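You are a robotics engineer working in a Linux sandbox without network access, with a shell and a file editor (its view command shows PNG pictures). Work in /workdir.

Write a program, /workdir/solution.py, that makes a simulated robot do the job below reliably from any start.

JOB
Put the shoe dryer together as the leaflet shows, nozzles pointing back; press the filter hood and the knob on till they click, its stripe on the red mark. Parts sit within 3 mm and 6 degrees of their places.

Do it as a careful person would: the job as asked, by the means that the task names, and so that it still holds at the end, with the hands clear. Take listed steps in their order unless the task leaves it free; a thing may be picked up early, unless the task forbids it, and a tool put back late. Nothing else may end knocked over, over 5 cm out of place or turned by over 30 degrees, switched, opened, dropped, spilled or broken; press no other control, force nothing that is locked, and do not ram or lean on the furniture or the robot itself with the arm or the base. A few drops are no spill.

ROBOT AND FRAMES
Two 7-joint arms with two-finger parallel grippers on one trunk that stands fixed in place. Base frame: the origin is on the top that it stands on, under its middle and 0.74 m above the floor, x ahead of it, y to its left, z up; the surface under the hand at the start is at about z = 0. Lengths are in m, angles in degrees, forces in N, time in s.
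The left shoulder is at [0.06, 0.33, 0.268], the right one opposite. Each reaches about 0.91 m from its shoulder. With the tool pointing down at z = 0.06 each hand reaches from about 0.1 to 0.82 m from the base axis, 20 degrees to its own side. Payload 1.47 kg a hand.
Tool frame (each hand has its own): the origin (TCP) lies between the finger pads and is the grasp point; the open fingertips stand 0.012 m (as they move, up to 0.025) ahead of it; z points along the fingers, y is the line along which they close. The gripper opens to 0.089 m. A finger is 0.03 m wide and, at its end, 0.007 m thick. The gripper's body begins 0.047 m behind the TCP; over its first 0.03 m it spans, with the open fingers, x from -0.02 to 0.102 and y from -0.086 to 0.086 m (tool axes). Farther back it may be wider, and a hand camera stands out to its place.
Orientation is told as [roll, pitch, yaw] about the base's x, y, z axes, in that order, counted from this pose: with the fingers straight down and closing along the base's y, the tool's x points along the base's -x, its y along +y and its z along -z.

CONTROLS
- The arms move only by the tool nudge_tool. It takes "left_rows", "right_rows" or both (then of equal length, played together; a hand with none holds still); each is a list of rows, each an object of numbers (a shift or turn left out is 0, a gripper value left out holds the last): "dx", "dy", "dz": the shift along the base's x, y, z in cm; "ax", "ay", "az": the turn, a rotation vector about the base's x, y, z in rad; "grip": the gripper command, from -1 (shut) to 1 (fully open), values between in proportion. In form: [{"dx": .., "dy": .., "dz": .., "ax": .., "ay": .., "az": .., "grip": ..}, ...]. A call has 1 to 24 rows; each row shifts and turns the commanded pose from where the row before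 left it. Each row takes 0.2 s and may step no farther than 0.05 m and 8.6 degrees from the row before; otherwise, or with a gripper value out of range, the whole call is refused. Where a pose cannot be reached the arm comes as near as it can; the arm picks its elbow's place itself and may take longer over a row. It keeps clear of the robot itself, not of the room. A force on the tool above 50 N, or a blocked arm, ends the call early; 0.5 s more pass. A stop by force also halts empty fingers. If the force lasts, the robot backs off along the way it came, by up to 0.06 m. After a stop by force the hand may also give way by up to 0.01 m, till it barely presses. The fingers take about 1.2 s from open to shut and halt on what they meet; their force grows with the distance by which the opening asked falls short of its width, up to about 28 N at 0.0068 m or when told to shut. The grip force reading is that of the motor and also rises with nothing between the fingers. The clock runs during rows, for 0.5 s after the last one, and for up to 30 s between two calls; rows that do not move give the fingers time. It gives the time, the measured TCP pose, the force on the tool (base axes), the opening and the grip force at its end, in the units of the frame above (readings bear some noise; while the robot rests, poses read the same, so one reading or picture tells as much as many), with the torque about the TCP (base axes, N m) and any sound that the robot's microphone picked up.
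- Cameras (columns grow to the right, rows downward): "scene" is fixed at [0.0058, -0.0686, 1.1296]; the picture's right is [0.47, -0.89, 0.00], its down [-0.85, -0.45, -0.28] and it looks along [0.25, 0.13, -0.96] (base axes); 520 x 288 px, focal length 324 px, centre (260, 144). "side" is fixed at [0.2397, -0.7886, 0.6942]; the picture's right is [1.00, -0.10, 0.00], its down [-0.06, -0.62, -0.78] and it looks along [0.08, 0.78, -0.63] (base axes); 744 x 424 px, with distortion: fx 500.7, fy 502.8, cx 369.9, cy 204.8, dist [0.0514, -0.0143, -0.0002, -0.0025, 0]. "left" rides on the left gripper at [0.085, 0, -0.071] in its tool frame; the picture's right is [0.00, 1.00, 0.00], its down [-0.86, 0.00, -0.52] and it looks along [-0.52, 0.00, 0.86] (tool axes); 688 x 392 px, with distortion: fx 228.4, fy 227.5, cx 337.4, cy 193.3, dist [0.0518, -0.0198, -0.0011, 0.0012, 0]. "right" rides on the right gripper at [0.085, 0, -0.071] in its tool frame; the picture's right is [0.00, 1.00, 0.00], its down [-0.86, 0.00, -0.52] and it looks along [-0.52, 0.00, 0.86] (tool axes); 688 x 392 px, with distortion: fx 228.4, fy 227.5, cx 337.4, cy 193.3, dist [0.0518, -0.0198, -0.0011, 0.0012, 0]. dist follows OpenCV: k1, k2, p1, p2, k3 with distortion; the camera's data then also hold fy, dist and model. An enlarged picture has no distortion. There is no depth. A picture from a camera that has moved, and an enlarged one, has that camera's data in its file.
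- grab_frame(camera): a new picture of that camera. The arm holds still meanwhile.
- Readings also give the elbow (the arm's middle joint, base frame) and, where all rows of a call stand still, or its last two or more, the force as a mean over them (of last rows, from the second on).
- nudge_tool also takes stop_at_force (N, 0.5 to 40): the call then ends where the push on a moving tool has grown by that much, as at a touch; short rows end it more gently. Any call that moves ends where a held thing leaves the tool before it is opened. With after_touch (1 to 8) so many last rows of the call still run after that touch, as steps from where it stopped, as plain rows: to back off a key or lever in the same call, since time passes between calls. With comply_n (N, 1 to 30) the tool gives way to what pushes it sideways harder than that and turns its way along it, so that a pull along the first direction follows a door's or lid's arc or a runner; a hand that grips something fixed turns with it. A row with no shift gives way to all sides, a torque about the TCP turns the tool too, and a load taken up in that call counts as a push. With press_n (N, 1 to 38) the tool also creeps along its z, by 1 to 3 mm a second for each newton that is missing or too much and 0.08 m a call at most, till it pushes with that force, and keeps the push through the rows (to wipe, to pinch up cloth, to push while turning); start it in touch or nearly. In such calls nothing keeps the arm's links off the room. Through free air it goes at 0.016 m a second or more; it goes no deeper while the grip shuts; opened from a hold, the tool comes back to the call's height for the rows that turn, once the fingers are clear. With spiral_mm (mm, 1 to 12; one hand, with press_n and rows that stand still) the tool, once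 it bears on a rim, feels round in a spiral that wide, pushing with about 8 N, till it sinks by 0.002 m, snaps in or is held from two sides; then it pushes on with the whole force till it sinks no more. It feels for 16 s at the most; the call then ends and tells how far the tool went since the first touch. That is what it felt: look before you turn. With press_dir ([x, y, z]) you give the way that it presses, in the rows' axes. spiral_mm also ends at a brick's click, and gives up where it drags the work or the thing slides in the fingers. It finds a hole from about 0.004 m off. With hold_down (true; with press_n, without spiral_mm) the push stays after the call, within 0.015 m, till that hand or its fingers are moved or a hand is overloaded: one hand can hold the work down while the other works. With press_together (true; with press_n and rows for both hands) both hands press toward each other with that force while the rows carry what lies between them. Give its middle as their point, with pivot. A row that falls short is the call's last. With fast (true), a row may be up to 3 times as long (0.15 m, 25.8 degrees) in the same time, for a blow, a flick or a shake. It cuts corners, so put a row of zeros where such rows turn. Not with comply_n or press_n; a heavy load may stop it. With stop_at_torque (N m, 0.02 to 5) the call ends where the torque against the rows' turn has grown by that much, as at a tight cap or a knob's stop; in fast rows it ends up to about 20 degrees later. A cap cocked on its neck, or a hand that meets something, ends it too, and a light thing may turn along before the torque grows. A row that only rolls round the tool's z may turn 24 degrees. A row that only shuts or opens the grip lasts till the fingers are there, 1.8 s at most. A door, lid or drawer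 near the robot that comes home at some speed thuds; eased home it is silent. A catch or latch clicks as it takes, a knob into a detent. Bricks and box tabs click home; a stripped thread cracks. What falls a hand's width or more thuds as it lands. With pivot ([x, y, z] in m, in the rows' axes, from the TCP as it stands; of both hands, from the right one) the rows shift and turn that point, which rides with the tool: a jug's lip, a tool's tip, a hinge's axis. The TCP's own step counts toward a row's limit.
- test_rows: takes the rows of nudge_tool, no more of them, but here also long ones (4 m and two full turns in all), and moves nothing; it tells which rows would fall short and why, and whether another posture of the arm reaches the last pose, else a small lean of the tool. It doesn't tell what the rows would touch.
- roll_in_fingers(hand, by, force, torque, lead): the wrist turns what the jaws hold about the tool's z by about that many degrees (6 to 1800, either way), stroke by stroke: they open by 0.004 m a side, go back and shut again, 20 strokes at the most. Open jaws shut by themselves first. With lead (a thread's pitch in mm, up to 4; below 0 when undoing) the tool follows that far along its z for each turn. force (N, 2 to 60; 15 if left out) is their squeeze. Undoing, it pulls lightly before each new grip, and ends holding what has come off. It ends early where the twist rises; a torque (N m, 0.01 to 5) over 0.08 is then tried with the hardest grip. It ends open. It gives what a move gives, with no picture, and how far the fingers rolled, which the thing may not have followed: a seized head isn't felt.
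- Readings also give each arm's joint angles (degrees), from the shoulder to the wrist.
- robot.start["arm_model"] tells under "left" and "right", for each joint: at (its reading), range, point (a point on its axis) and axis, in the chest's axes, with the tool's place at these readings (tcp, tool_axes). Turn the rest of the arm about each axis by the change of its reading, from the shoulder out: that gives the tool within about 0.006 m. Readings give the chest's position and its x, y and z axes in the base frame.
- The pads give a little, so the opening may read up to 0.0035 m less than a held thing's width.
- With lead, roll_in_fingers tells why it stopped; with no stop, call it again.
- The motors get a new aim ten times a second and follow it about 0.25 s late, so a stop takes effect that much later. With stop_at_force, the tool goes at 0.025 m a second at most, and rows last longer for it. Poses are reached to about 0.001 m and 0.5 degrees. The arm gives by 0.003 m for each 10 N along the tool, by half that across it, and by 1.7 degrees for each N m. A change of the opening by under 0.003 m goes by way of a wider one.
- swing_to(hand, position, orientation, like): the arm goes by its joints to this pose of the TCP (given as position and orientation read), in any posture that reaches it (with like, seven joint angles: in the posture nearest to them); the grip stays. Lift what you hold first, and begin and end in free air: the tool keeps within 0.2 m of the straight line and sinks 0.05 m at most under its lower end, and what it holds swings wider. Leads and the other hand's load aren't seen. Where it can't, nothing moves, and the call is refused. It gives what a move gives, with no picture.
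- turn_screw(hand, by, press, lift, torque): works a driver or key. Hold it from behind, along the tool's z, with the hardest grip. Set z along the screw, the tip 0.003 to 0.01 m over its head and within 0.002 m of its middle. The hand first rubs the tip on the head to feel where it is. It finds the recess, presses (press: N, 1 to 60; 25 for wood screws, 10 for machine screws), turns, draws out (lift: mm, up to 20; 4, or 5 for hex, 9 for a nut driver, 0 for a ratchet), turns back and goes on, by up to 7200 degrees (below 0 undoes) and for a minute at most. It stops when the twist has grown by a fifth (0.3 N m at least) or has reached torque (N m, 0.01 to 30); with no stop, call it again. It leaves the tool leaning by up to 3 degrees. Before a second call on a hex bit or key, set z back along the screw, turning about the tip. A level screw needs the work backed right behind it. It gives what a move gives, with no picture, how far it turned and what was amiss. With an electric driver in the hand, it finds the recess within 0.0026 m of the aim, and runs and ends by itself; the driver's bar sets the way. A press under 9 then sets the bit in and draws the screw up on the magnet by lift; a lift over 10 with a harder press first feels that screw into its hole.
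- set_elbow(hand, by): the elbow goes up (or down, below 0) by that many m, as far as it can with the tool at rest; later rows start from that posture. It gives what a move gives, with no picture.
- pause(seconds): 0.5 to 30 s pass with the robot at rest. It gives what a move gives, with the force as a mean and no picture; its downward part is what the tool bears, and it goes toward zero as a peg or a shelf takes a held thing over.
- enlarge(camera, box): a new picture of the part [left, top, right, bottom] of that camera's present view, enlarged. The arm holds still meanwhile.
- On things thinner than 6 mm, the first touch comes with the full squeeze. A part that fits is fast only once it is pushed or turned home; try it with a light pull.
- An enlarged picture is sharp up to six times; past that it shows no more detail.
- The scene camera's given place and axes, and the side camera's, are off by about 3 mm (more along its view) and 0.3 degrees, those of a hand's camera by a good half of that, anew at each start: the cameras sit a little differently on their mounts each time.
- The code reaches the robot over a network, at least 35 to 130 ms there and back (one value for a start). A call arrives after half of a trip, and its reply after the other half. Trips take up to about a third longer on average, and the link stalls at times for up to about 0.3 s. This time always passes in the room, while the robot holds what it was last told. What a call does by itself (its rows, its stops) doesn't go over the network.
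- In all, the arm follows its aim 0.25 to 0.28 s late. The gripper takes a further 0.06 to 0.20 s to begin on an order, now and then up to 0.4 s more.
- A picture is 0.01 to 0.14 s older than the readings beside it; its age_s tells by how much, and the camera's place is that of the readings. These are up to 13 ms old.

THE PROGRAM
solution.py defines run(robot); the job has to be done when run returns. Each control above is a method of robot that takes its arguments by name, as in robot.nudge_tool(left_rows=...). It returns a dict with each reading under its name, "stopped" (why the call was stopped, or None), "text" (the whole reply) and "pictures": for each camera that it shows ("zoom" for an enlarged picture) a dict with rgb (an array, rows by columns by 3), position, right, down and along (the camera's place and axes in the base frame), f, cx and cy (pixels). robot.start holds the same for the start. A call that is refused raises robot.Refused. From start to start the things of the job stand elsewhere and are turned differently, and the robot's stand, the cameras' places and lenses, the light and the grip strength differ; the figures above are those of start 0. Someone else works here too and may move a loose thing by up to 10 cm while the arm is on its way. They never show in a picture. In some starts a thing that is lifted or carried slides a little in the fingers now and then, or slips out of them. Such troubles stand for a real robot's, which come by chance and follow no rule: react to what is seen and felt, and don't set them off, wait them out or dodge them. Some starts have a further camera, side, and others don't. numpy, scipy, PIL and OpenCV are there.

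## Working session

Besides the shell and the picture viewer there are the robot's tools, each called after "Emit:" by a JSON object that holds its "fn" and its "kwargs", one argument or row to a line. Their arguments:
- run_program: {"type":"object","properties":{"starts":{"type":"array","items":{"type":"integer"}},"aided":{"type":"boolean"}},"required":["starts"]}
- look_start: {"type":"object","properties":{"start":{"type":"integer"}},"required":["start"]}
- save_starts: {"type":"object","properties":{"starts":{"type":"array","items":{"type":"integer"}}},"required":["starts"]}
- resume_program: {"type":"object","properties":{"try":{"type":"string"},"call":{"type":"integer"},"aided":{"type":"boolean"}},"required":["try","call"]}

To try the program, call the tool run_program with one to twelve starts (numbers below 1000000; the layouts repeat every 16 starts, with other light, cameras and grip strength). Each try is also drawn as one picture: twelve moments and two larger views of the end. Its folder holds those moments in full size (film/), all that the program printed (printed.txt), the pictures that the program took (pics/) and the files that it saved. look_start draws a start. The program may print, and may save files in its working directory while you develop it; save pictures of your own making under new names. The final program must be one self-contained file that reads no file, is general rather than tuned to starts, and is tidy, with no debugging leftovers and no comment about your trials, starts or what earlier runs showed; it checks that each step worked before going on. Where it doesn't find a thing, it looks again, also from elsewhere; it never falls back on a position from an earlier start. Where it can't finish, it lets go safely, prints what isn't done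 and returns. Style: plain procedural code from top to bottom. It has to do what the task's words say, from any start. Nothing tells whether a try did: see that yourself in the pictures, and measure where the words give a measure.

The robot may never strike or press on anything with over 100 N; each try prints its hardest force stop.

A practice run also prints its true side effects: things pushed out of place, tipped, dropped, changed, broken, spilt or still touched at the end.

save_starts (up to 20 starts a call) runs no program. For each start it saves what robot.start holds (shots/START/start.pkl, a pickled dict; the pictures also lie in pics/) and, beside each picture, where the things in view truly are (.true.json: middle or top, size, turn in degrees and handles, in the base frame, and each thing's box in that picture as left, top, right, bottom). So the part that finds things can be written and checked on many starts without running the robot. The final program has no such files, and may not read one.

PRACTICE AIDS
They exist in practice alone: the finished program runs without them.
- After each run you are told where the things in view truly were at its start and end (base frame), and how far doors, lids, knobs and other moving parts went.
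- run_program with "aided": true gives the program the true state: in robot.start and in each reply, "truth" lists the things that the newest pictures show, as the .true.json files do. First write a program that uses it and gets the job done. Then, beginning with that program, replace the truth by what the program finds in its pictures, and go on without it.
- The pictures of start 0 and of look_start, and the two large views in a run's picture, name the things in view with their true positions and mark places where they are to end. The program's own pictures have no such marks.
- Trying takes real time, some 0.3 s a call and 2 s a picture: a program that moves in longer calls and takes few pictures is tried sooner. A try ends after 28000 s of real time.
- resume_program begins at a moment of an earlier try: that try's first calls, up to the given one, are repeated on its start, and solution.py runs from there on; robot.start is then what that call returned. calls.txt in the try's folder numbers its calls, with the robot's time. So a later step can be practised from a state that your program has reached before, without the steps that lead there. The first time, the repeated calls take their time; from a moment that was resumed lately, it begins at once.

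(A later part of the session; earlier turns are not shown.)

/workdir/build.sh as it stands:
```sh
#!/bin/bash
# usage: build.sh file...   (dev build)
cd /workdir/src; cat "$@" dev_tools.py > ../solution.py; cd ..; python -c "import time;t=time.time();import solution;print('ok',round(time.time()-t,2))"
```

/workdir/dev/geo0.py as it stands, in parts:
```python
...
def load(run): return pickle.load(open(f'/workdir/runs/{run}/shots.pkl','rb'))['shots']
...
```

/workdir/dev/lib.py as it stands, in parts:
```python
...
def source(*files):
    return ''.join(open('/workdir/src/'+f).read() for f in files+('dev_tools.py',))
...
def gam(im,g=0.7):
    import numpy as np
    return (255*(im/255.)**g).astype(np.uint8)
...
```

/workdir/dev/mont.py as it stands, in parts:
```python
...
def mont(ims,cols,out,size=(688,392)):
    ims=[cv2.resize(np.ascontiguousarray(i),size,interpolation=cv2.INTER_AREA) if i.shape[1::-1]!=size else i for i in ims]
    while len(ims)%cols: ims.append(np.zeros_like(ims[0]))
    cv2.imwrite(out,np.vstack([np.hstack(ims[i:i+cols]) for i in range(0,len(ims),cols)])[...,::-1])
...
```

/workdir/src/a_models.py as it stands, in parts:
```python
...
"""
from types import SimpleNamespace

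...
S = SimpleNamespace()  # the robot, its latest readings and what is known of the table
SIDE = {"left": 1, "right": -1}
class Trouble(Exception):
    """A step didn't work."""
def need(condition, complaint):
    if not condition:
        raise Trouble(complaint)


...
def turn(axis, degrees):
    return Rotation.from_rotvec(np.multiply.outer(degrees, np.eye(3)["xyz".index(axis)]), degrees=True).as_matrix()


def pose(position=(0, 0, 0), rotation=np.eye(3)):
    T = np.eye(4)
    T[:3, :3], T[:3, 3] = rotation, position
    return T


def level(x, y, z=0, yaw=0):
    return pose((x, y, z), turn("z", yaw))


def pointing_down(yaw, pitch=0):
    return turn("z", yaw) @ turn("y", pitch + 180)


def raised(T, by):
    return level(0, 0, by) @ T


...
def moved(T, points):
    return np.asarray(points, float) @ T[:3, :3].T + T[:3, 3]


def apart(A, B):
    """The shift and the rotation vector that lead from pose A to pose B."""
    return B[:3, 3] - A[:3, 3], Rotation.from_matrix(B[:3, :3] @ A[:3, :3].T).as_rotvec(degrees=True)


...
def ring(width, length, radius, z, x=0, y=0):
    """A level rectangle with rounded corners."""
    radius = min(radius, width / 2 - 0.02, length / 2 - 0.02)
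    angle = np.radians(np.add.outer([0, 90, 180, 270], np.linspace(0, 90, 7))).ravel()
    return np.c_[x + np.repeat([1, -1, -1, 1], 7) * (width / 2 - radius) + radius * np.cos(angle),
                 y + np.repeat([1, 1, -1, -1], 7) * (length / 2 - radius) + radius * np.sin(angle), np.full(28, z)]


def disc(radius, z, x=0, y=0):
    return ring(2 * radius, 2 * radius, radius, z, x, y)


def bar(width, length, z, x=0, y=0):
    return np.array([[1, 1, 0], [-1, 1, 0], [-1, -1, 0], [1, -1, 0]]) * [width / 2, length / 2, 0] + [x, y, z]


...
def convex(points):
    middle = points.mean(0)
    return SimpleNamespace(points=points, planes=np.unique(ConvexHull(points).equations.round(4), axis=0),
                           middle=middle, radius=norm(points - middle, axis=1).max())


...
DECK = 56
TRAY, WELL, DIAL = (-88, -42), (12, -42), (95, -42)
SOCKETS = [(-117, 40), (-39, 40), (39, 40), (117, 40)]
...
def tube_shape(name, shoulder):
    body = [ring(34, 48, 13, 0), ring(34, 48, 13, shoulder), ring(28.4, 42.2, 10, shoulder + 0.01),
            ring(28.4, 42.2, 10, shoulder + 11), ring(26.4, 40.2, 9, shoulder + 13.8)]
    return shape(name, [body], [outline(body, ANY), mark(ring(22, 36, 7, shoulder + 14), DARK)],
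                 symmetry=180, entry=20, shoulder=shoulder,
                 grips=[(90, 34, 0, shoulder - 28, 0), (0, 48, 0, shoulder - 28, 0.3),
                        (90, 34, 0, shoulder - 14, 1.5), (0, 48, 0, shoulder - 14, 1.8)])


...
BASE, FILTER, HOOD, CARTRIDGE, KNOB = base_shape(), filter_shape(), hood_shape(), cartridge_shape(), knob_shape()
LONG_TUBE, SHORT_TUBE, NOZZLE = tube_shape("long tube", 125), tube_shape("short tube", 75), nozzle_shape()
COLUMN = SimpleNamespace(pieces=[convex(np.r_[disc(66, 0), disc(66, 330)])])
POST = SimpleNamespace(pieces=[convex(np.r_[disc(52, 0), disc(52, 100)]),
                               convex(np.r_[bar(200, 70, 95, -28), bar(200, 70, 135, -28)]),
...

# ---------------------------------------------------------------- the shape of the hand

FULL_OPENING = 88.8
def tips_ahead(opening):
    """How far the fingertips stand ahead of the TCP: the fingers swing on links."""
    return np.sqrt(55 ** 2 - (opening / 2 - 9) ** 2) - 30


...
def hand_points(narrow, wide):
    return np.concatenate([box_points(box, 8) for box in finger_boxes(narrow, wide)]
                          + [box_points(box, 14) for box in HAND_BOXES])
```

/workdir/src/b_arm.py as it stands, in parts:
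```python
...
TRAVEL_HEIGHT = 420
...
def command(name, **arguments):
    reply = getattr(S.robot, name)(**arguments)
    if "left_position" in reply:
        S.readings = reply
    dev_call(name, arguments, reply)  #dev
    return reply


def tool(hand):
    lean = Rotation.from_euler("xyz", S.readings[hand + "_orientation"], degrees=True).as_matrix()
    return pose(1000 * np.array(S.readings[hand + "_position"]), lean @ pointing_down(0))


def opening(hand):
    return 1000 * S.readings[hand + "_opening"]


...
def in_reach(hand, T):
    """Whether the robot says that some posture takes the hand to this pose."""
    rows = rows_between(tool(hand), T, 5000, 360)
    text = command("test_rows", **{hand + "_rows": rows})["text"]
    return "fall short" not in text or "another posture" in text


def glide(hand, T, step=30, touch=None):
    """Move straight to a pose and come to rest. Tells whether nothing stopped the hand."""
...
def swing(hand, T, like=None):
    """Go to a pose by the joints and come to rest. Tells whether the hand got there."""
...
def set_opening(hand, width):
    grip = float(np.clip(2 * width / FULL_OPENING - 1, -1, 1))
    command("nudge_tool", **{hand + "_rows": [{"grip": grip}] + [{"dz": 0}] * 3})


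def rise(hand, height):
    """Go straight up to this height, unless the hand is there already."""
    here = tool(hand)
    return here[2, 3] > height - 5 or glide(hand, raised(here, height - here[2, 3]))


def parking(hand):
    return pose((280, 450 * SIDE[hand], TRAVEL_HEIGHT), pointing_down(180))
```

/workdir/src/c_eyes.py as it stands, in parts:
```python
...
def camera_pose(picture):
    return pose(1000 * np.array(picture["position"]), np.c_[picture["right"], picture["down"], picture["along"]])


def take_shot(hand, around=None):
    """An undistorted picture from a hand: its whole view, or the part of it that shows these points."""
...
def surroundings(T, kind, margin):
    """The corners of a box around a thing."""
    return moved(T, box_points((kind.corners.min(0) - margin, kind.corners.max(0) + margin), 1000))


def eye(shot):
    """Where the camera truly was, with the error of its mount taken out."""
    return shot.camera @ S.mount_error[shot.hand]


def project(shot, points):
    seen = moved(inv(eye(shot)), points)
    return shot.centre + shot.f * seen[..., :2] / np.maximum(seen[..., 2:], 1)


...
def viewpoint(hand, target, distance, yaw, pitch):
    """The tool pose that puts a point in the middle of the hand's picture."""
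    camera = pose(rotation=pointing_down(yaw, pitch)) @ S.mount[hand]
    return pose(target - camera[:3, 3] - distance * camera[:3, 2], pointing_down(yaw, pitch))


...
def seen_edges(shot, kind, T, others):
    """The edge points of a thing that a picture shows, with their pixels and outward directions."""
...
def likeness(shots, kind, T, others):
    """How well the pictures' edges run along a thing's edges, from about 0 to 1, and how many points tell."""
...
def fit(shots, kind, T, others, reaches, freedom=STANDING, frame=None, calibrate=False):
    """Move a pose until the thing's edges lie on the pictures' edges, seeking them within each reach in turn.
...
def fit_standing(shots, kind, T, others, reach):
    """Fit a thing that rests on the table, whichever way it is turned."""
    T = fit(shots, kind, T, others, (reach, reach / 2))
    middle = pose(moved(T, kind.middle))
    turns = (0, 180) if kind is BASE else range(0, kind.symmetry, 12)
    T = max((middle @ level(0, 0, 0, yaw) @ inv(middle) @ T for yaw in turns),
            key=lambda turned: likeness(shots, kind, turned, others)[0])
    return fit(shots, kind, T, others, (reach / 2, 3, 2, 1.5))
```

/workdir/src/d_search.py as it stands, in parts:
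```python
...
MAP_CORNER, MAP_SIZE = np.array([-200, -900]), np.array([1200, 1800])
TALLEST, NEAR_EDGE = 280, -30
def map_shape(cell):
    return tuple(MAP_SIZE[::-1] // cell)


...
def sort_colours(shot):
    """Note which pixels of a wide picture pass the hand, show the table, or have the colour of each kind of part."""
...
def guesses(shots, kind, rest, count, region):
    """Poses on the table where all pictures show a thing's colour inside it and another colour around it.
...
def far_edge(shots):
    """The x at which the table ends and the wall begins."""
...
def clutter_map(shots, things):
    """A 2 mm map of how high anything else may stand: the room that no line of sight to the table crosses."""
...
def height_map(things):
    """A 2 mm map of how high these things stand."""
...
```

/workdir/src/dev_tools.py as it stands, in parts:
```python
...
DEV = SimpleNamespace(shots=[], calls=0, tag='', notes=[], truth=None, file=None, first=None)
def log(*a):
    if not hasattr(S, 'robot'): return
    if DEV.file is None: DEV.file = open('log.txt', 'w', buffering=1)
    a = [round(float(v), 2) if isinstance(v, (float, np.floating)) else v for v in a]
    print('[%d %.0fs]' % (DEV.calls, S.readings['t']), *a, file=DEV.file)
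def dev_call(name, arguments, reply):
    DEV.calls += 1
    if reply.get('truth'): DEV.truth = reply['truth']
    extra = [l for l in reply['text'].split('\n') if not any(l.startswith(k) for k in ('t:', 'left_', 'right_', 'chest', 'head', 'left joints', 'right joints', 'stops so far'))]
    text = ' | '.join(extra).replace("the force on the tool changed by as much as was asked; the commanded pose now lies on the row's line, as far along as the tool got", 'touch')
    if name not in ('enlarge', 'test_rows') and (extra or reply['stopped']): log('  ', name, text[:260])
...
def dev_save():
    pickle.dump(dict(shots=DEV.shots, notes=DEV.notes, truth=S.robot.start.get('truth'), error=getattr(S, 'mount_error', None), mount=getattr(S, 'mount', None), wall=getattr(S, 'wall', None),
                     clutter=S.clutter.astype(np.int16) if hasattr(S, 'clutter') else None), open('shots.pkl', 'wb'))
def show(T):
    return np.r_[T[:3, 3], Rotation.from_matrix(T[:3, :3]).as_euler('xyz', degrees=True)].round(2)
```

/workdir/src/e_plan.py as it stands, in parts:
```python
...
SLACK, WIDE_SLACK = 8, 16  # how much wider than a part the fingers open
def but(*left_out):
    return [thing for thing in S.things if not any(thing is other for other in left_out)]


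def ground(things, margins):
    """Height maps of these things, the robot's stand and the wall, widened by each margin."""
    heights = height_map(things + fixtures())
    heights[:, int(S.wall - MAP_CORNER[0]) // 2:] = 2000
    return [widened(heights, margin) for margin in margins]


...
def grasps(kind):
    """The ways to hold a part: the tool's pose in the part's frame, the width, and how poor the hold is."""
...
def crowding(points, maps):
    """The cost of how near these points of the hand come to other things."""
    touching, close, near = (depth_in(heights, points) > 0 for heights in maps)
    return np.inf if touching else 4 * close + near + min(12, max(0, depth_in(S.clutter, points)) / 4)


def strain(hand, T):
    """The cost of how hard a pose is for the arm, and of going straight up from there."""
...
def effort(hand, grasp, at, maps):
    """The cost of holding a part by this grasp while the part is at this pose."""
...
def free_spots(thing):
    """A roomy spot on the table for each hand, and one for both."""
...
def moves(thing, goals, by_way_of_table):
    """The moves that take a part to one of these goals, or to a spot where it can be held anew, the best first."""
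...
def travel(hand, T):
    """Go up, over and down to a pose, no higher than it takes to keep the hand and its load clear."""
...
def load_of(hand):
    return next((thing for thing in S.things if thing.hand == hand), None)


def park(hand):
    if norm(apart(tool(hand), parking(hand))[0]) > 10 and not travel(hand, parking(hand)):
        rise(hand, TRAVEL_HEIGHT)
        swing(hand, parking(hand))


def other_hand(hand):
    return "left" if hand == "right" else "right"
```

```bash
cd /workdir && cat dev/mont.py; python - <<'EOF'
import cv2,numpy as np,json,glob
a=[]
for k in (8,15):
    im=cv2.imread(f'shots/{k}/pics/000_scene.png'); a.append(cv2.resize(im,None,fx=2,fy=2,interpolation=cv2.INTER_CUBIC))
    T={}
    for f in glob.glob(f'shots/{k}/pics/*.true.json'):
        for t in json.load(open(f))['things']: T[t['name']+str(t['centre'])]=t
    print(k,[(t['name'][-8:],[round(1000*v) for v in t['centre'][:2]],t['yaw']) for t in T.values()])
cv2.imwrite('pics/m.png',(255*(np.vstack(a)/255.)**0.7).astype(np.uint8))
EOF
```

```text
import sys,pickle,cv2,numpy as np
def mont(ims,cols,out,size=(688,392)):
    ims=[cv2.resize(np.ascontiguousarray(i),size,interpolation=cv2.INTER_AREA) if i.shape[1::-1]!=size else i for i in ims]
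    while len(ims)%cols: ims.append(np.zeros_like(ims[0]))
    cv2.imwrite(out,np.vstack([np.hstack(ims[i:i+cols]) for i in range(0,len(ims),cols)])[...,::-1])
if __name__=='__main__':
    d=pickle.load(open(sys.argv[1],'rb'))['shots']
    idx=eval(sys.argv[2]); cols=int(sys.argv[3]) if len(sys.argv)>3 else 2
    g=float(sys.argv[4]) if len(sys.argv)>4 else 1
    print(len(d),[(i,d[i]['tag']) for i in idx])
    mont([(255*(d[i]['pic']['rgb']/255.)**g).astype(np.uint8) for i in idx],cols,'/workdir/pics/m.png')
8 [('yer base', [358, 1], -92.0), ('air tube', [488, 66], 59.0), ('e nozzle', [437, 361], 82.0), ('air tube', [498, 246], 128.0), ('e nozzle', [293, 318], 119.0), ('air tube', [83, -38], -176.0), ('e nozzle', [172, -3], -101.0), ('air tube', [226, -240], 89.0), ('e nozzle', [320, -268], 22.0), ('r filter', [167, 184], -3.0), ('artridge', [224, -65], 8.0), ('ter hood', [209, 427], -131.0), ('mer knob', [499, -150], -25.0), ('leaflet', [642, 9], -91.0)]
15 [('yer base', [350, 95], -90.0), ('air tube', [415, 374], 166.0), ('e nozzle', [482, 234], -15.0), ('air tube', [486, 55], 74.0), ('e nozzle', [152, 170], 77.0), ('air tube', [542, -166], 30.0), ('e nozzle', [152, 18], -66.0), ('air tube', [456, -164], -53.0), ('e nozzle', [312, -181], 4.0), ('r filter', [244, 357], 41.0), ('artridge', [405, -227], -137.0), ('ter hood', [207, 571], 156.0), ('mer knob', [374, -287], 11.0), ('leaflet', [638, 118], -88.0), ('ew brush', [410, -415], 0.0)]
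```

View /workdir/pics/m.png

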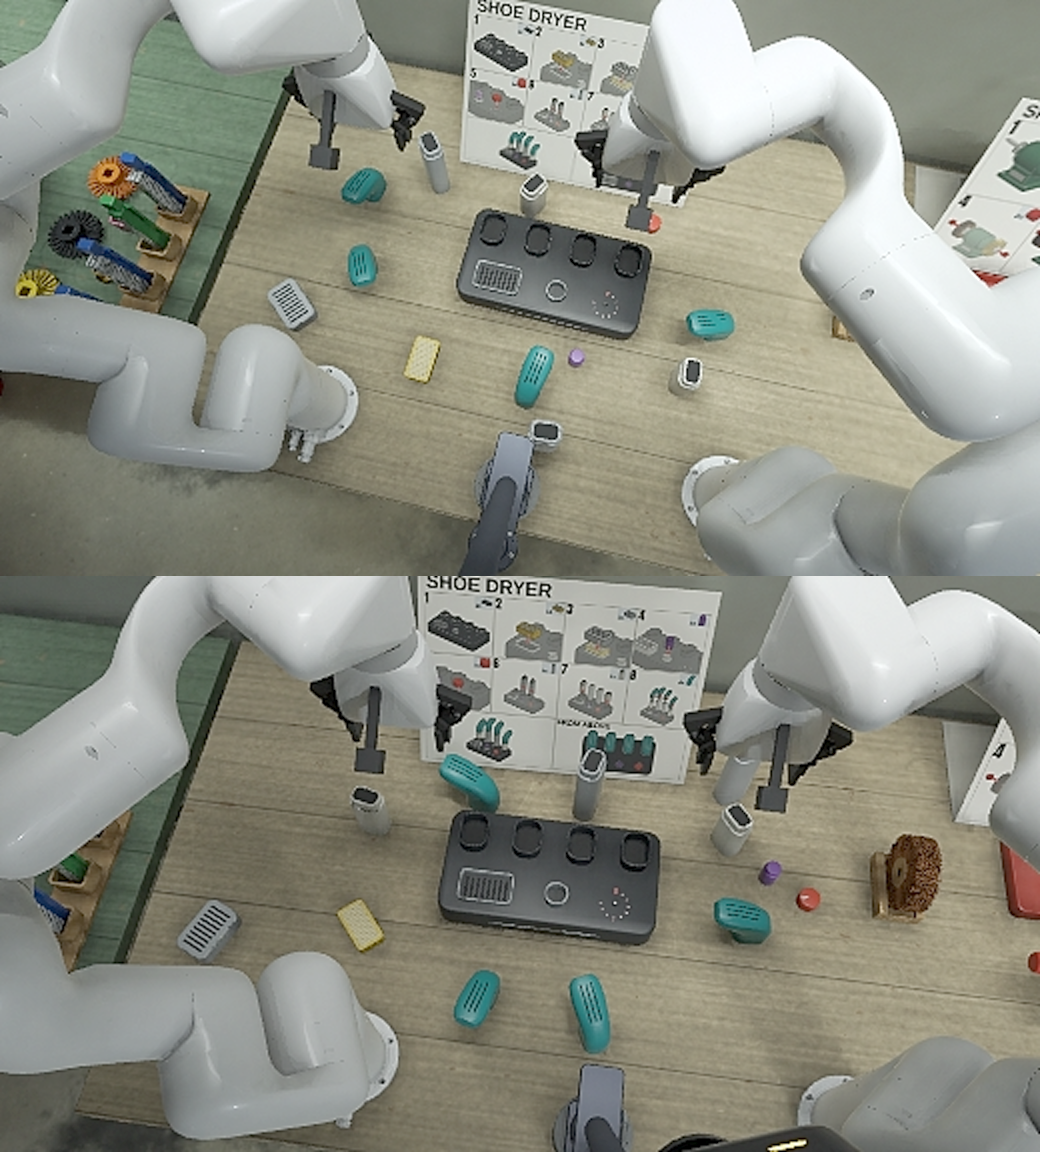

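```bash
cd /workdir && ls -la runs/009_start*/shots.pkl runs/010_start4/shots.pkl; cat > dev/t_post.py <<'EOF'
from lib import *
exec(source('a_models.py','b_arm.py','c_eyes.py','d_search.py','e_plan.py'))
d=load('010_start4'); S.mount_error=d['error']
ims=[]
for s in d['shots']:
    p=project(s,np.array([[40,0,120.]]))[0]; dist=norm(eye(s)[:3,3]-(40,0,120))
    if 30<p[0]<650 and 30<p[1]<360 and dist<480 and len(ims)<6:
        K=4; x0,y0=int(max(0,min(688-172,p[0]-86))),int(max(0,min(392-98,p[1]-49)))
        im=cv2.resize(gam(s.rgb,0.6)[y0:y0+98,x0:x0+172],None,fx=K,fy=K,interpolation=cv2.INTER_CUBIC)
        for b in (bar(150,50,130,-10),bar(150,50,100,-10)):
            q=(project(s,b)-(x0,y0)+0.5)*K
            cv2.polylines(im,[q.astype(np.int32)],True,(255,255,0),1)
        ims.append(im); print(s.index,s.tag,eye(s)[:3,3])
mont(ims,2,'/workdir/pics/m.png')
EOF
cd dev && python t_post.py
```

```text
-rw-r--r-- 1 agent agent  8058668 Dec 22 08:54 runs/009_start16/shots.pkl
-rw-r--r-- 1 agent agent  6447012 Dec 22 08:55 runs/009_start17/shots.pkl
-rw-r--r-- 1 agent agent  8058948 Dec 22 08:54 runs/009_start18/shots.pkl
-rw-r--r-- 1 agent agent  8058948 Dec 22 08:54 runs/009_start19/shots.pkl
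-rw-r--r-- 1 agent agent  8058948 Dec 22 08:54 runs/009_start20/shots.pkl
-rw-r--r-- 1 agent agent  8059093 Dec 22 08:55 runs/009_start21/shots.pkl
-rw-r--r-- 1 agent agent  8058956 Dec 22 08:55 runs/009_start22/shots.pkl
-rw-r--r-- 1 agent agent  8059093 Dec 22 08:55 runs/009_start23/shots.pkl
-rw-r--r-- 1 agent agent 36258145 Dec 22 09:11 runs/010_start4/shots.pkl
3 survey [151.2  80.7 499.7]
7 survey [148.7 -79.4 501. ]
```

View /workdir/pics/m.png

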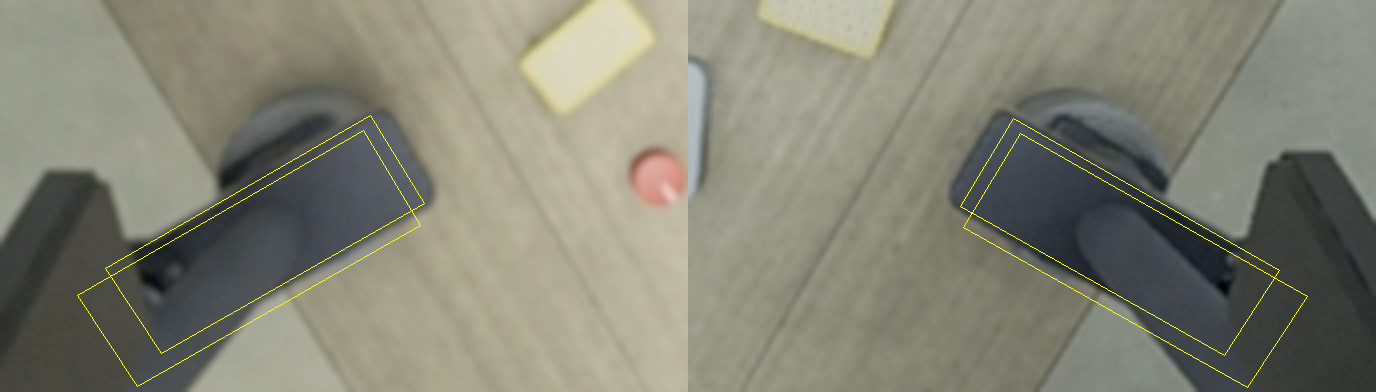

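```bash
cd /workdir && python - <<'EOF'
p='src/a_models.py'; s=open(p).read()
a=s.index("POST = SimpleNamespace"); b=s.index("# ---------------------------------------------------------------- the shape of the hand")
s=s[:a]+'''POST = SimpleNamespace(pieces=[convex(np.r_[disc(50, 0), disc(50, 100)]),
                               convex(np.r_[ring(190, 48, 8, 100, -27), ring(190, 48, 8, 148, -27)]),
                               convex(np.r_[ring(120, 46, 23, 148, -37), ring(120, 46, 23, 900, -37)])])


'''+s[b:]
s=s.replace('''(90, 34, 0, shoulder - 14, 1.5), (0, 48, 0, shoulder - 14, 1.8)])''','''(90, 34, 0, shoulder - 14, 1.5), (0, 48, 0, shoulder - 14, 1.8),
                        (90, 34, -8, shoulder - 16, 4), (90, 34, 8, shoulder - 16, 4)])''')
open(p,'w').write(s)
p='src/c_eyes.py'; s=open(p).read()
s=s.replace("else range(0, kind.symmetry, 12)","else range(-12 * (kind.symmetry // 24), kind.symmetry // 2, 12)")
open(p,'w').write(s)
EOF
cat > src/f_job.py <<'EOF'
# ---------------------------------------------------------------- the survey

PARTS = [(NOZZLE, 4), (LONG_TUBE, 2), (SHORT_TUBE, 2), (HOOD, 1), (FILTER, 1), (CARTRIDGE, 1), (KNOB, 1)]


def wide_shots(views):
    """Pictures from camera places (x, y, z, yaw, pitch) that are given for the left hand and mirrored for the right."""
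    shots = []
    for hand in SIDE:
        set_opening(hand, FULL_OPENING)
        for x, y, z, yaw, pitch in views:
            R = pointing_down(yaw * SIDE[hand], pitch)
            if travel(hand, pose((x, y * SIDE[hand], z) - R @ S.mount[hand][:3, 3], R)):
                shots.append(take_shot(hand))
                sort_colours(shots[-1])
        park(hand)
    return shots


def middle_of(thing):
    return moved(thing.pose, thing.kind.middle)


def search(shots, kind, count, hints):
    """Add up to so many things of a kind to those that are known."""
    region = cv2.resize(ground(S.things, (4,))[0], map_shape(4)[::-1], interpolation=cv2.INTER_NEAREST) == 0
    region[:, :(NEAR_EDGE - MAP_CORNER[0]) // 4] = False
    found = []
    for T in [hint.pose for hint in hints if hint.kind is kind] + guesses(
            shots, kind, np.eye(4), count + (2 if kind is BASE else 10), region):
        best = sorted(shots, key=lambda shot: -seen_edges(shot, kind, T, S.things).count
                      / norm(eye(shot)[:3, 3] - T[:3, 3]) ** 2)[:4]
        T = fit_standing(best, kind, T, S.things, 12)
        doubts = sum(other is kind and norm(at - T[:3, 3]) < 15 for other, at in S.refuted)
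        found.append((likeness(best, kind, T, S.things)[0] - 0.12 * doubts,
                      SimpleNamespace(kind=kind, pose=T, place=None, hand=None)))
    taken = []  #dev
    for score, thing in sorted(found, key=lambda item: -item[0]):
        if all(norm(middle_of(thing) - middle_of(other)) > 25 for other in S.things):
            taken.append(round(float(score), 2))  #dev
            if count and score > 0.36:
                S.things.append(thing)
                count -= 1
                taken.append(dev_error(thing))  #dev
    log('search', kind.name, taken[:11])  #dev


def missing():
    counts = [(kind, count - sum(thing.kind is kind for thing in S.things)) for kind, count in PARTS]
    return [(kind, count) for kind, count in counts if count]


def survey():
    """Find the base, the loose parts and the room that other things take."""
    DEV.tag = 'survey'  #dev
    shots = wide_shots([(330, 440, 550, 180, 28), (280, 450, 540, 90, 20), (360, 150, 550, 180, 28), (150, 80, 500, 240, 25)])
    S.wall = far_edge(shots)
    shots += wide_shots([(S.wall - 170, 380, 500, 180, 10), (S.wall - 170, 80, 500, 180, 10)])
    known, S.things = S.things, []
    search(shots, BASE, 1, known)
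    if not S.things:
        S.things = known
        raise Trouble("the base is not to be seen")
    S.base = S.things[0]
    S.things += [thing for thing in known if thing.place is not None]
    move_base(S.base.pose)
    loose = [thing for thing in known if thing.place is None]
    for kind, count in missing():
        search(shots, kind, count, loose)
    S.clutter = clutter_map(shots, S.things)
    if missing():
        log('MISSING', [(k.name, c) for k, c in missing()])  #dev
        shots += wide_shots([(220, 560, 430, 120, 10), (430, 480, 430, 220, 10), (S.wall - 220, 230, 450, 140, 0),
                             (260, 170, 430, 150, 10)])
        for kind, count in missing():
            search(shots, kind, count, loose)
        S.clutter = clutter_map(shots, S.things)
    log('wall', S.wall, 'found', len(S.things))  #dev
    return shots


def move_base(T):
    S.base.pose = T
    for thing in S.things:
        if thing.place is not None:
            thing.pose = T @ thing.place


def calibrate(hand, survey_shots):
    """Look at the base from several sides to learn where it is and how this hand's camera sits."""
    DEV.tag = 'calibrate'  #dev
    shots = [shot for shot in survey_shots if shot.hand == hand]
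    for yaw, pitch, distance in ((180, 25, 360), (100, 0, 320), (260, 0, 320), (180, -10, 300)):
        T = viewpoint(hand, middle_of(S.base), distance, yaw, pitch)
        if strain(hand, T) < 6 and travel(hand, T):
            shots.append(take_shot(hand, surroundings(S.base.pose, BASE, 5)))
    park(hand)
    move_base(fit(shots, BASE, S.base.pose, but(S.base), (8, 4, 2.5, 1.5, 1.5), calibrate=True))
    log('calibrated', hand, len(shots), show(S.mount_error[hand]).tolist(), dev_error(S.base), [round(float(likeness([s], BASE, S.base.pose, but(S.base))[0]), 2) for s in shots])  #dev


# ---------------------------------------------------------------- handling one part

def top_of(thing):
    return moved(thing.pose, thing.kind.corners)[:, 2].max()


def go_to(hand, T):
    if not travel(hand, T):
        S.failed.append((hand, T))
        raise Trouble(f"the {hand} hand didn't get to where it should")


def still_held(thing):
    thing.pose = tool(thing.hand) @ thing.held
    need(abs(opening(thing.hand) - thing.width) < 5, f"the {thing.kind.name} slipped from the fingers")


def pick(move):
    """Look at a part from close by and take it. Tells whether it lay as planned; if not, it's left there."""
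    thing, hand, grasp, kind = move.thing, move.hand, move.grasp, move.thing.kind
    DEV.tag = 'pick ' + kind.name  #dev
    maps, planned = ground(but(thing), (2, 6, 14)), thing.pose @ grasp.pose
    wide = min(grasp.width + WIDE_SLACK, FULL_OPENING)
    roomy = crowding(moved(planned, hand_points(grasp.width + 5, wide)), maps) < crowding(moved(planned, grasp.points), maps) + 2
    above = top_of(thing) + 45 - planned[2, 3]
    set_opening(hand, wide if roomy else grasp.width + SLACK)
    go_to(hand, raised(planned, above))
    shot = take_shot(hand, surroundings(thing.pose, kind, 25))
    seen = fit_standing([shot], kind, thing.pose, but(thing), 8)
    log('look', show(inv(thing.pose) @ seen)[[0, 1, 5]], *likeness([shot], kind, seen, but(thing)), 'roomy', roomy, dev_error(thing, seen))  #dev
    if likeness([shot], kind, seen, but(thing))[0] < 0.4:
        S.refuted.append((kind, thing.pose[:3, 3]))
        raise Trouble(f"the {kind.name} is not where it was seen")
    thing.pose, T = seen, seen @ grasp.pose
    if norm(apart(planned, T)[0]) > 12 or norm(apart(planned, T)[1]) > 20:
        return False
    if not (glide(hand, raised(T, above - 15)) and glide(hand, raised(T, 8), touch=6) and glide(hand, T, touch=6)
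            and norm(apart(tool(hand), T)[0]) < 3):
        log('blocked', *apart(T, tool(hand)))  #dev
        S.failed.append((hand, T))
        raise Trouble(f"the way to the {kind.name} is blocked")
    set_opening(hand, 0)
    shot = take_shot(hand, surroundings(thing.pose, kind, 10))
    thing.pose = fit([shot], kind, thing.pose, but(thing), (3, 1.5, 1))
    score = likeness([shot], kind, thing.pose, but(thing))[0]
    log('closed', opening(hand), S.readings[hand + '_grip_force'], show(inv(seen) @ thing.pose)[[0, 1, 5]], score, dev_error(thing))  #dev
    if abs(opening(hand) - grasp.width) > 5:
        set_opening(hand, grasp.width + SLACK)
        raise Trouble(f"the fingers missed the {kind.name}")
    thing.hand, thing.grasp, thing.held, thing.width = hand, grasp, inv(tool(hand)) @ thing.pose, opening(hand)
    glide(hand, raised(tool(hand), 25))
    still_held(thing)
    return True


def measure_held(thing):
    """See how a part sits in the fingers: it may have slid or tipped between the pads."""
    hand, kind = thing.hand, thing.kind
    still_held(thing)
    shots, others = [take_shot(hand, surroundings(thing.pose, kind, 14))], but(thing)
    pads = tool(hand) @ level(0, 0, 12)
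    starts = [raised(pads @ pose(rotation=turn("y", tip)) @ inv(pads) @ thing.pose, -drop)
              for drop in (0, 4, 8, 12) for tip in (0, -9, 9)]
    fits = [fit(shots, kind, T, others, (6, 3, 1.5, 1), (2, 0.6, 3, 0.6, 5, 1.5), pads) for T in starts]
    scores = [likeness(shots, kind, T, others)[0] for T in fits]
    unmoved = likeness(shots, kind, thing.pose, others)[0]
    log('held', unmoved, max(scores), show(inv(thing.pose) @ fits[int(np.argmax(scores))]), opening(hand), dev_error(thing), dev_error(thing, fits[int(np.argmax(scores))]))  #dev
    if max(scores) > unmoved + 0.12:
        thing.pose = fits[int(np.argmax(scores))]
        thing.held = inv(tool(hand)) @ thing.pose


def gap_above(thing, goal):
    still_held(thing)
    return thing.pose[2, 3] - goal[2, 3]


def lower(thing, goal, entry):
    """Let a held part down into its place until it bears. Tells how far above the place that is."""
    hand, T = thing.hand, goal @ inv(thing.held)
    if glide(hand, raised(T, entry + 12), touch=6) and glide(hand, raised(T, entry + 4), touch=6):
        if glide(hand, raised(T, max(entry - 5, 2)), 2, touch=6):
            glide(hand, raised(T, -6), 2, touch=5)
    log('  lowered', *dev_state(hand, T))  #dev
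    return gap_above(thing, goal)


def let_go(thing):
    hand, thing.hand = thing.hand, None
    set_opening(hand, min(max(thing.width, thing.grasp.width) + SLACK, FULL_OPENING))
    log('  open', S.readings[hand + '_contact_force'])  #dev
    need(rise(hand, top_of(thing) + 50), "the hand can't get clear")


def set_down(thing, to):
    """Stand a held part on the table."""
    DEV.tag = 'set down ' + thing.kind.name  #dev
    go_to(thing.hand, raised(to @ inv(thing.held), 30))
    measure_held(thing)
    gap = lower(thing, to, 0)
    if abs(gap) > 5:
        S.clutter = np.maximum(S.clutter, height_map([thing]))
        raise Trouble(f"the {thing.kind.name} didn't come down on the table")
    let_go(thing)


def find_base(hand, around):
    shots = [take_shot(hand), take_shot(hand, around)]
    seen = fit(shots, BASE, S.base.pose, but(S.base), (5, 2.5, 1.5, 1))
    log('base', show(inv(S.base.pose) @ seen)[[0, 1, 5]], *likeness(shots, BASE, seen, but(S.base)), dev_error(S.base, seen))  #dev
    need(likeness(shots, BASE, seen, but(S.base))[0] > 0.35, "the base is not where it was")
    move_base(seen)
    return shots


def seat_for(thing, place, shots):
    """Where a part has to go. A nozzle follows its tube, which has some play in its socket."""
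    goal = S.base.pose @ place
    if thing.kind is NOZZLE:
        tube = min(but(thing, S.base), key=lambda other: norm((other.pose[:3, 3] - goal[:3, 3])[:2]))
        seen = fit(shots, tube.kind, tube.pose, but(tube), (4, 2, 1.5, 1), (1.5, 1.5, 0, 0, 0, 3))
        log('tube', show(inv(tube.pose) @ seen)[[0, 1, 5]], *likeness(shots, tube.kind, seen, but(tube)))  #dev
        goal = seen @ inv(tube.pose) @ goal
    return goal


def insert(thing, place):
    """Carry a held part to its place on the base, set it in and let go."""
    hand, kind = thing.hand, thing.kind
    DEV.tag = 'insert ' + kind.name  #dev
    go_to(hand, raised(S.base.pose @ place @ inv(thing.held), kind.entry + 25))
    for attempt in range(4):
        measure_held(thing)
        goal = seat_for(thing, place, find_base(hand, surroundings(S.base.pose @ place, kind, 25)))
        S.clicked = False
        gap = lower(thing, goal, kind.entry)
        if gap > 2.5 and kind.entry + 3 > gap and not S.clicked:
            glide(hand, raised(goal @ inv(thing.held), -6), 1, touch=12)
            gap = gap_above(thing, goal)
            log('  pushed', *dev_state(hand, goal @ inv(thing.held)))  #dev
        if attempt and abs(gap - kind.entry) < 4:
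            command("nudge_tool", **{hand + "_rows": [{"dz": 0}] * 8}, press_n=10, press_dir=[0, 0, -1], spiral_mm=4)
            log('  spiral', *dev_state(hand, goal @ inv(thing.held)))  #dev
        if kind in CLICKING and not S.clicked and gap < 6:
            glide(hand, raised(goal @ inv(thing.held), -9), 1, touch=17)
            log('  clicked', S.clicked, *dev_state(hand, goal @ inv(thing.held)))  #dev
        measure_held(thing)
        shift, spin = apart(goal, thing.pose)
        log('  seat', shift, spin, S.clicked)  #dev
        if S.clicked or norm(shift[:2]) < 3.5 and abs(shift[2]) < 2.5 and norm(spin) < 5:
            thing.place, thing.pose = place, goal
            let_go(thing)
            thing.clicked = S.clicked
            return
        need(glide(hand, raised(tool(hand), kind.entry + 25 - shift[2])), f"the {kind.name} is stuck")
    raise Trouble(f"the {kind.name} doesn't go into its place")


def press_home(thing, hand):
    """Press on a part's top with shut fingers until it clicks."""
    DEV.tag = 'press ' + thing.kind.name  #dev
    maps, points = ground(but(thing), (2, 6, 14)), hand_points(0, 0)
    tops = [pose((*middle_of(thing)[:2], top_of(thing) + tips_ahead(0)), pointing_down(yaw)) for yaw in range(0, 360, 30)]
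    T = min(tops, key=lambda top: crowding(moved(top, points), maps) + strain(hand, top))
    set_opening(hand, 0)
    go_to(hand, raised(T, 30))
    S.clicked = False
    for force in (20, 36):
        if not S.clicked and glide(hand, raised(T, 10), touch=6):
            glide(hand, raised(T, -16), 1.5, touch=force)
            log('  top press', force, S.clicked, *dev_state(hand, T))  #dev
    rise(hand, T[2, 3] + 40)
    thing.clicked = S.clicked
    set_opening(hand, FULL_OPENING)


def check(thing, hand):
    """Make sure by eye that a part sits in its place."""
    DEV.tag = 'check ' + thing.kind.name  #dev
    shots = find_base(hand, surroundings(thing.pose, thing.kind, 25))[1:]
    seen = fit(shots, thing.kind, thing.pose, but(thing), (5, 2.5, 1.5, 1), (3, 3, 1.5, 1.5, 1.5, 6))
    shift, spin = apart(thing.pose, seen)
    score = likeness(shots, thing.kind, seen, but(thing))[0]
    log('check', show(inv(thing.pose) @ seen), score, dev_error(thing))  #dev
    if score < 0.3 or norm(shift) > 4 or norm(spin[:2] if thing.kind is CARTRIDGE else spin) > 6:
        thing.place = None
        raise Trouble(f"the {thing.kind.name} doesn't sit in its place")


# ---------------------------------------------------------------- the job

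CLICKING = (HOOD, KNOB)
INNER, OUTER = SOCKETS[1:3], SOCKETS[::3]
STEPS = [(FILTER, [level(*TRAY, DECK)]), (HOOD, [level(*TRAY, DECK)]), (CARTRIDGE, [level(*WELL, DECK)]),
         (KNOB, [level(*DIAL, DECK)]), (LONG_TUBE, [level(*at, DECK) for at in INNER]),
         (SHORT_TUBE, [level(*at, DECK) for at in OUTER]),
         (NOZZLE, [level(*at, DECK + SHORT_TUBE.shoulder) for at in OUTER]),
         (NOZZLE, [level(*at, DECK + LONG_TUBE.shoulder) for at in INNER])]


def open_steps():
    """The leaflet's steps that are still to do, each with its empty places."""
    steps = [(kind, [place for place in places if not any(
        thing.kind is kind and thing.place is not None and norm(apart(thing.place, place)[0]) < 1 for thing in S.things)])
        for kind, places in STEPS]
    return [(kind, places) for kind, places in steps if places]


def awkwardness(thing):
    """How hard a loose part would be to take with the whole dryer standing beside it."""
    dryer = [SimpleNamespace(kind=kind, pose=S.base.pose @ place) for kind, places in STEPS for place in places]
    maps = ground([S.base] + dryer, (2, 6, 14))
    return min(effort(hand, grasp, thing.pose, maps) for grasp in grasps(thing.kind) for hand in SIDE)


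def choose_move(kind, places):
    """The next move: the most awkward part that has an easy way goes first."""
    things = sorted((thing for thing in S.things if thing.kind is kind and thing.place is None), key=awkwardness)
    need(things, f"no {kind.name} is to be seen")
    goals = [S.base.pose @ place for place in places]
    options = [move for thing in things[::-1] for move in moves(thing, goals, False) if move.cost < 12]
    for hard in (False, True):
        if hard:
            options = sorted((move for thing in things for move in moves(thing, goals, True)), key=lambda move: move.cost)
        for move in options[:30]:
            park(other_hand(move.hand))
            ends = [at @ move.grasp.pose for at in (move.thing.pose, move.to)]
            if all(in_reach(move.hand, raised(T, by)) for T in ends for by in (0, 100)):
                return move
            log('  out of reach', move.hand, move.cost, move.grasp.lean)  #dev
    raise Trouble(f"there is no way to take the {kind.name}")


def advance(kind, places):
    """Make the next move of a step."""
    move = choose_move(kind, places)
    thing = move.thing
    log('====', kind.name, move.hand, 'cost', move.cost, 'lean', move.grasp.lean, 'width', move.grasp.width, 'final', move.final, thing.pose[:2, 3])  #dev
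    place = inv(S.base.pose) @ move.to
    if not pick(move):
        return
    if not move.final:
        return set_down(thing, move.to)
    insert(thing, place)
    if kind in CLICKING and not thing.clicked:
        press_home(thing, move.hand)
    check(thing, move.hand)


def clear_hands():
    """Put down what the hands hold, and take them out of the way."""
    for hand in SIDE:
        thing = load_of(hand)
        if thing and abs(opening(hand) - thing.width) < 5:
            park(other_hand(hand))
            grasp = SimpleNamespace(pose=inv(thing.held), points=thing.grasp.points, cost=0)
            maps = ground(but(thing), (2, 6, 14))
            spots = [level(*spot, 0, yaw) for spot in free_spots(thing) for yaw in range(0, 360, 30)]
            set_down(thing, min(spots, key=lambda at: effort(hand, grasp, at, maps)))
        elif thing:
            thing.hand = None
    for hand in SIDE:
        rise(hand, 300)
        park(hand)


def run(robot):
    S.robot, S.readings = robot, robot.start
    S.mount = {hand: inv(tool(hand)) @ camera_pose(robot.start["pictures"][hand]) for hand in SIDE}
    S.mount_error = {hand: np.eye(4) for hand in SIDE}
    S.things, S.failed, S.refuted, S.clicked = [], [], [], False
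    S.wall, S.clutter = 560, np.full(map_shape(2), TALLEST, np.float32)
    for hand in SIDE:
        rise(hand, TRAVEL_HEIGHT)
    for hand in list(SIDE) + ["left"]:
        if norm(apart(tool(hand), parking(hand))[0]) > 10:
            swing(hand, parking(hand))
    calibrated = False
    try:  #dev
      for attempt in range(6):
        try:
            clear_hands()
            shots = survey()
            for hand in () if calibrated else SIDE:
                calibrate(hand, shots)
            calibrated = True
            for _ in range(30):
                if open_steps():
                    advance(*open_steps()[0])
            break
        except Trouble as trouble:
            print("Trouble:", trouble)
            log('TROUBLE', trouble)  #dev
      clear_hands()
      for kind, places in open_steps():
        print(f"Not done: {len(places)} x {kind.name}")
      dev_final()  #dev
    finally:  #dev
        dev_save()  #dev
EOF
python - <<'EOF'
p='/workdir/src/b_arm.py'; s=open(p).read()
s=s.replace('''    dev_call(name, arguments, reply)  #dev
''','''    for sound in re.findall(r"\\b(snap|click|pop)\\b", " ".join(re.findall("heard:.*", reply["text"]))):
        S.clicked = sound != "pop"
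    dev_call(name, arguments, reply)  #dev
''')
open(p,'w').write(s)
p='/workdir/src/a_models.py'; s=open(p).read()
s=s.replace('from types import','import re\nfrom types import')
open(p,'w').write(s)
EOF
cat >> src/dev_tools.py <<'EOF'
NAMES = {'base': 'shoe dryer base', 'short tube': 'short air tube', 'long tube': 'long air tube', 'nozzle': 'shoe nozzle', 'filter': 'air filter', 'cartridge': 'scent cartridge', 'filter hood': 'filter hood', 'knob': 'timer knob'}
def dev_error(thing, T=None):
    if not DEV.truth: return ''
    T = thing.pose if T is None else T
    pts = moved(T, thing.kind.corners); m = moved(T, thing.kind.middle)
    ts = [t for t in (DEV.truth['things'] if isinstance(DEV.truth, dict) else DEV.truth) if t['name'] == NAMES[thing.kind.name]]
    if not ts: return 'E?'
    t = min(ts, key=lambda t: norm(1000 * np.array(t['centre']) - m)); sym = thing.kind.symmetry
    return 'E(%.0f %.0f %.0f|%.0f)' % (*(m - 1000 * np.array(t['centre'])), (show(T)[5] - t['yaw'] + sym / 2) % sym - sym / 2)
def dev_state(hand, T):
    d, w = apart(T, tool(hand))
    return 'off', d.round(1), 'F', S.readings[hand + '_contact_force'], S.readings[hand + '_torque'], round(opening(hand), 1)
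def dev_final():
    if S.robot.start.get('truth') is None or not hasattr(S, 'base'): return
    truth = S.robot.grab_frame(camera='scene')['truth']
    DEV.notes.append(truth)
    log('FINAL', truth)
EOF
./build.sh a_models.py b_arm.py c_eyes.py d_search.py e_plan.py f_job.py; python -c "
import json;d=json.load(open('shots/4/pics/000_scene.true.json'));print(d.keys());print(d['things'][:3])"
```

```text
ok 0.46
dict_keys(['time_s', 'things'])
[{'name': 'shoe dryer base', 'centre': [0.38, -0.01, 0.038], 'size': [0.31, 0.164, 0.076], 'yaw': -86.0, 'tilt': 0, 'foot_top_z': [0.0, 0.076], 'box': [218, 113, 302, 160]}, {'name': 'short air tube', 'centre': [0.487, 0.274, 0.045], 'size': [0.034, 0.048, 0.089], 'yaw': -164.0, 'tilt': 0, 'foot_top_z': [0.0, 0.089], 'box': [180, 104, 194, 124]}, {'name': 'shoe nozzle', 'centre': [0.394, 0.368, 0.043], 'size': [0.043, 0.091, 0.085], 'yaw': 45.0, 'tilt': 0, 'foot_top_z': [0.0, 0.085], 'box': [146, 126, 176, 142]}]
```

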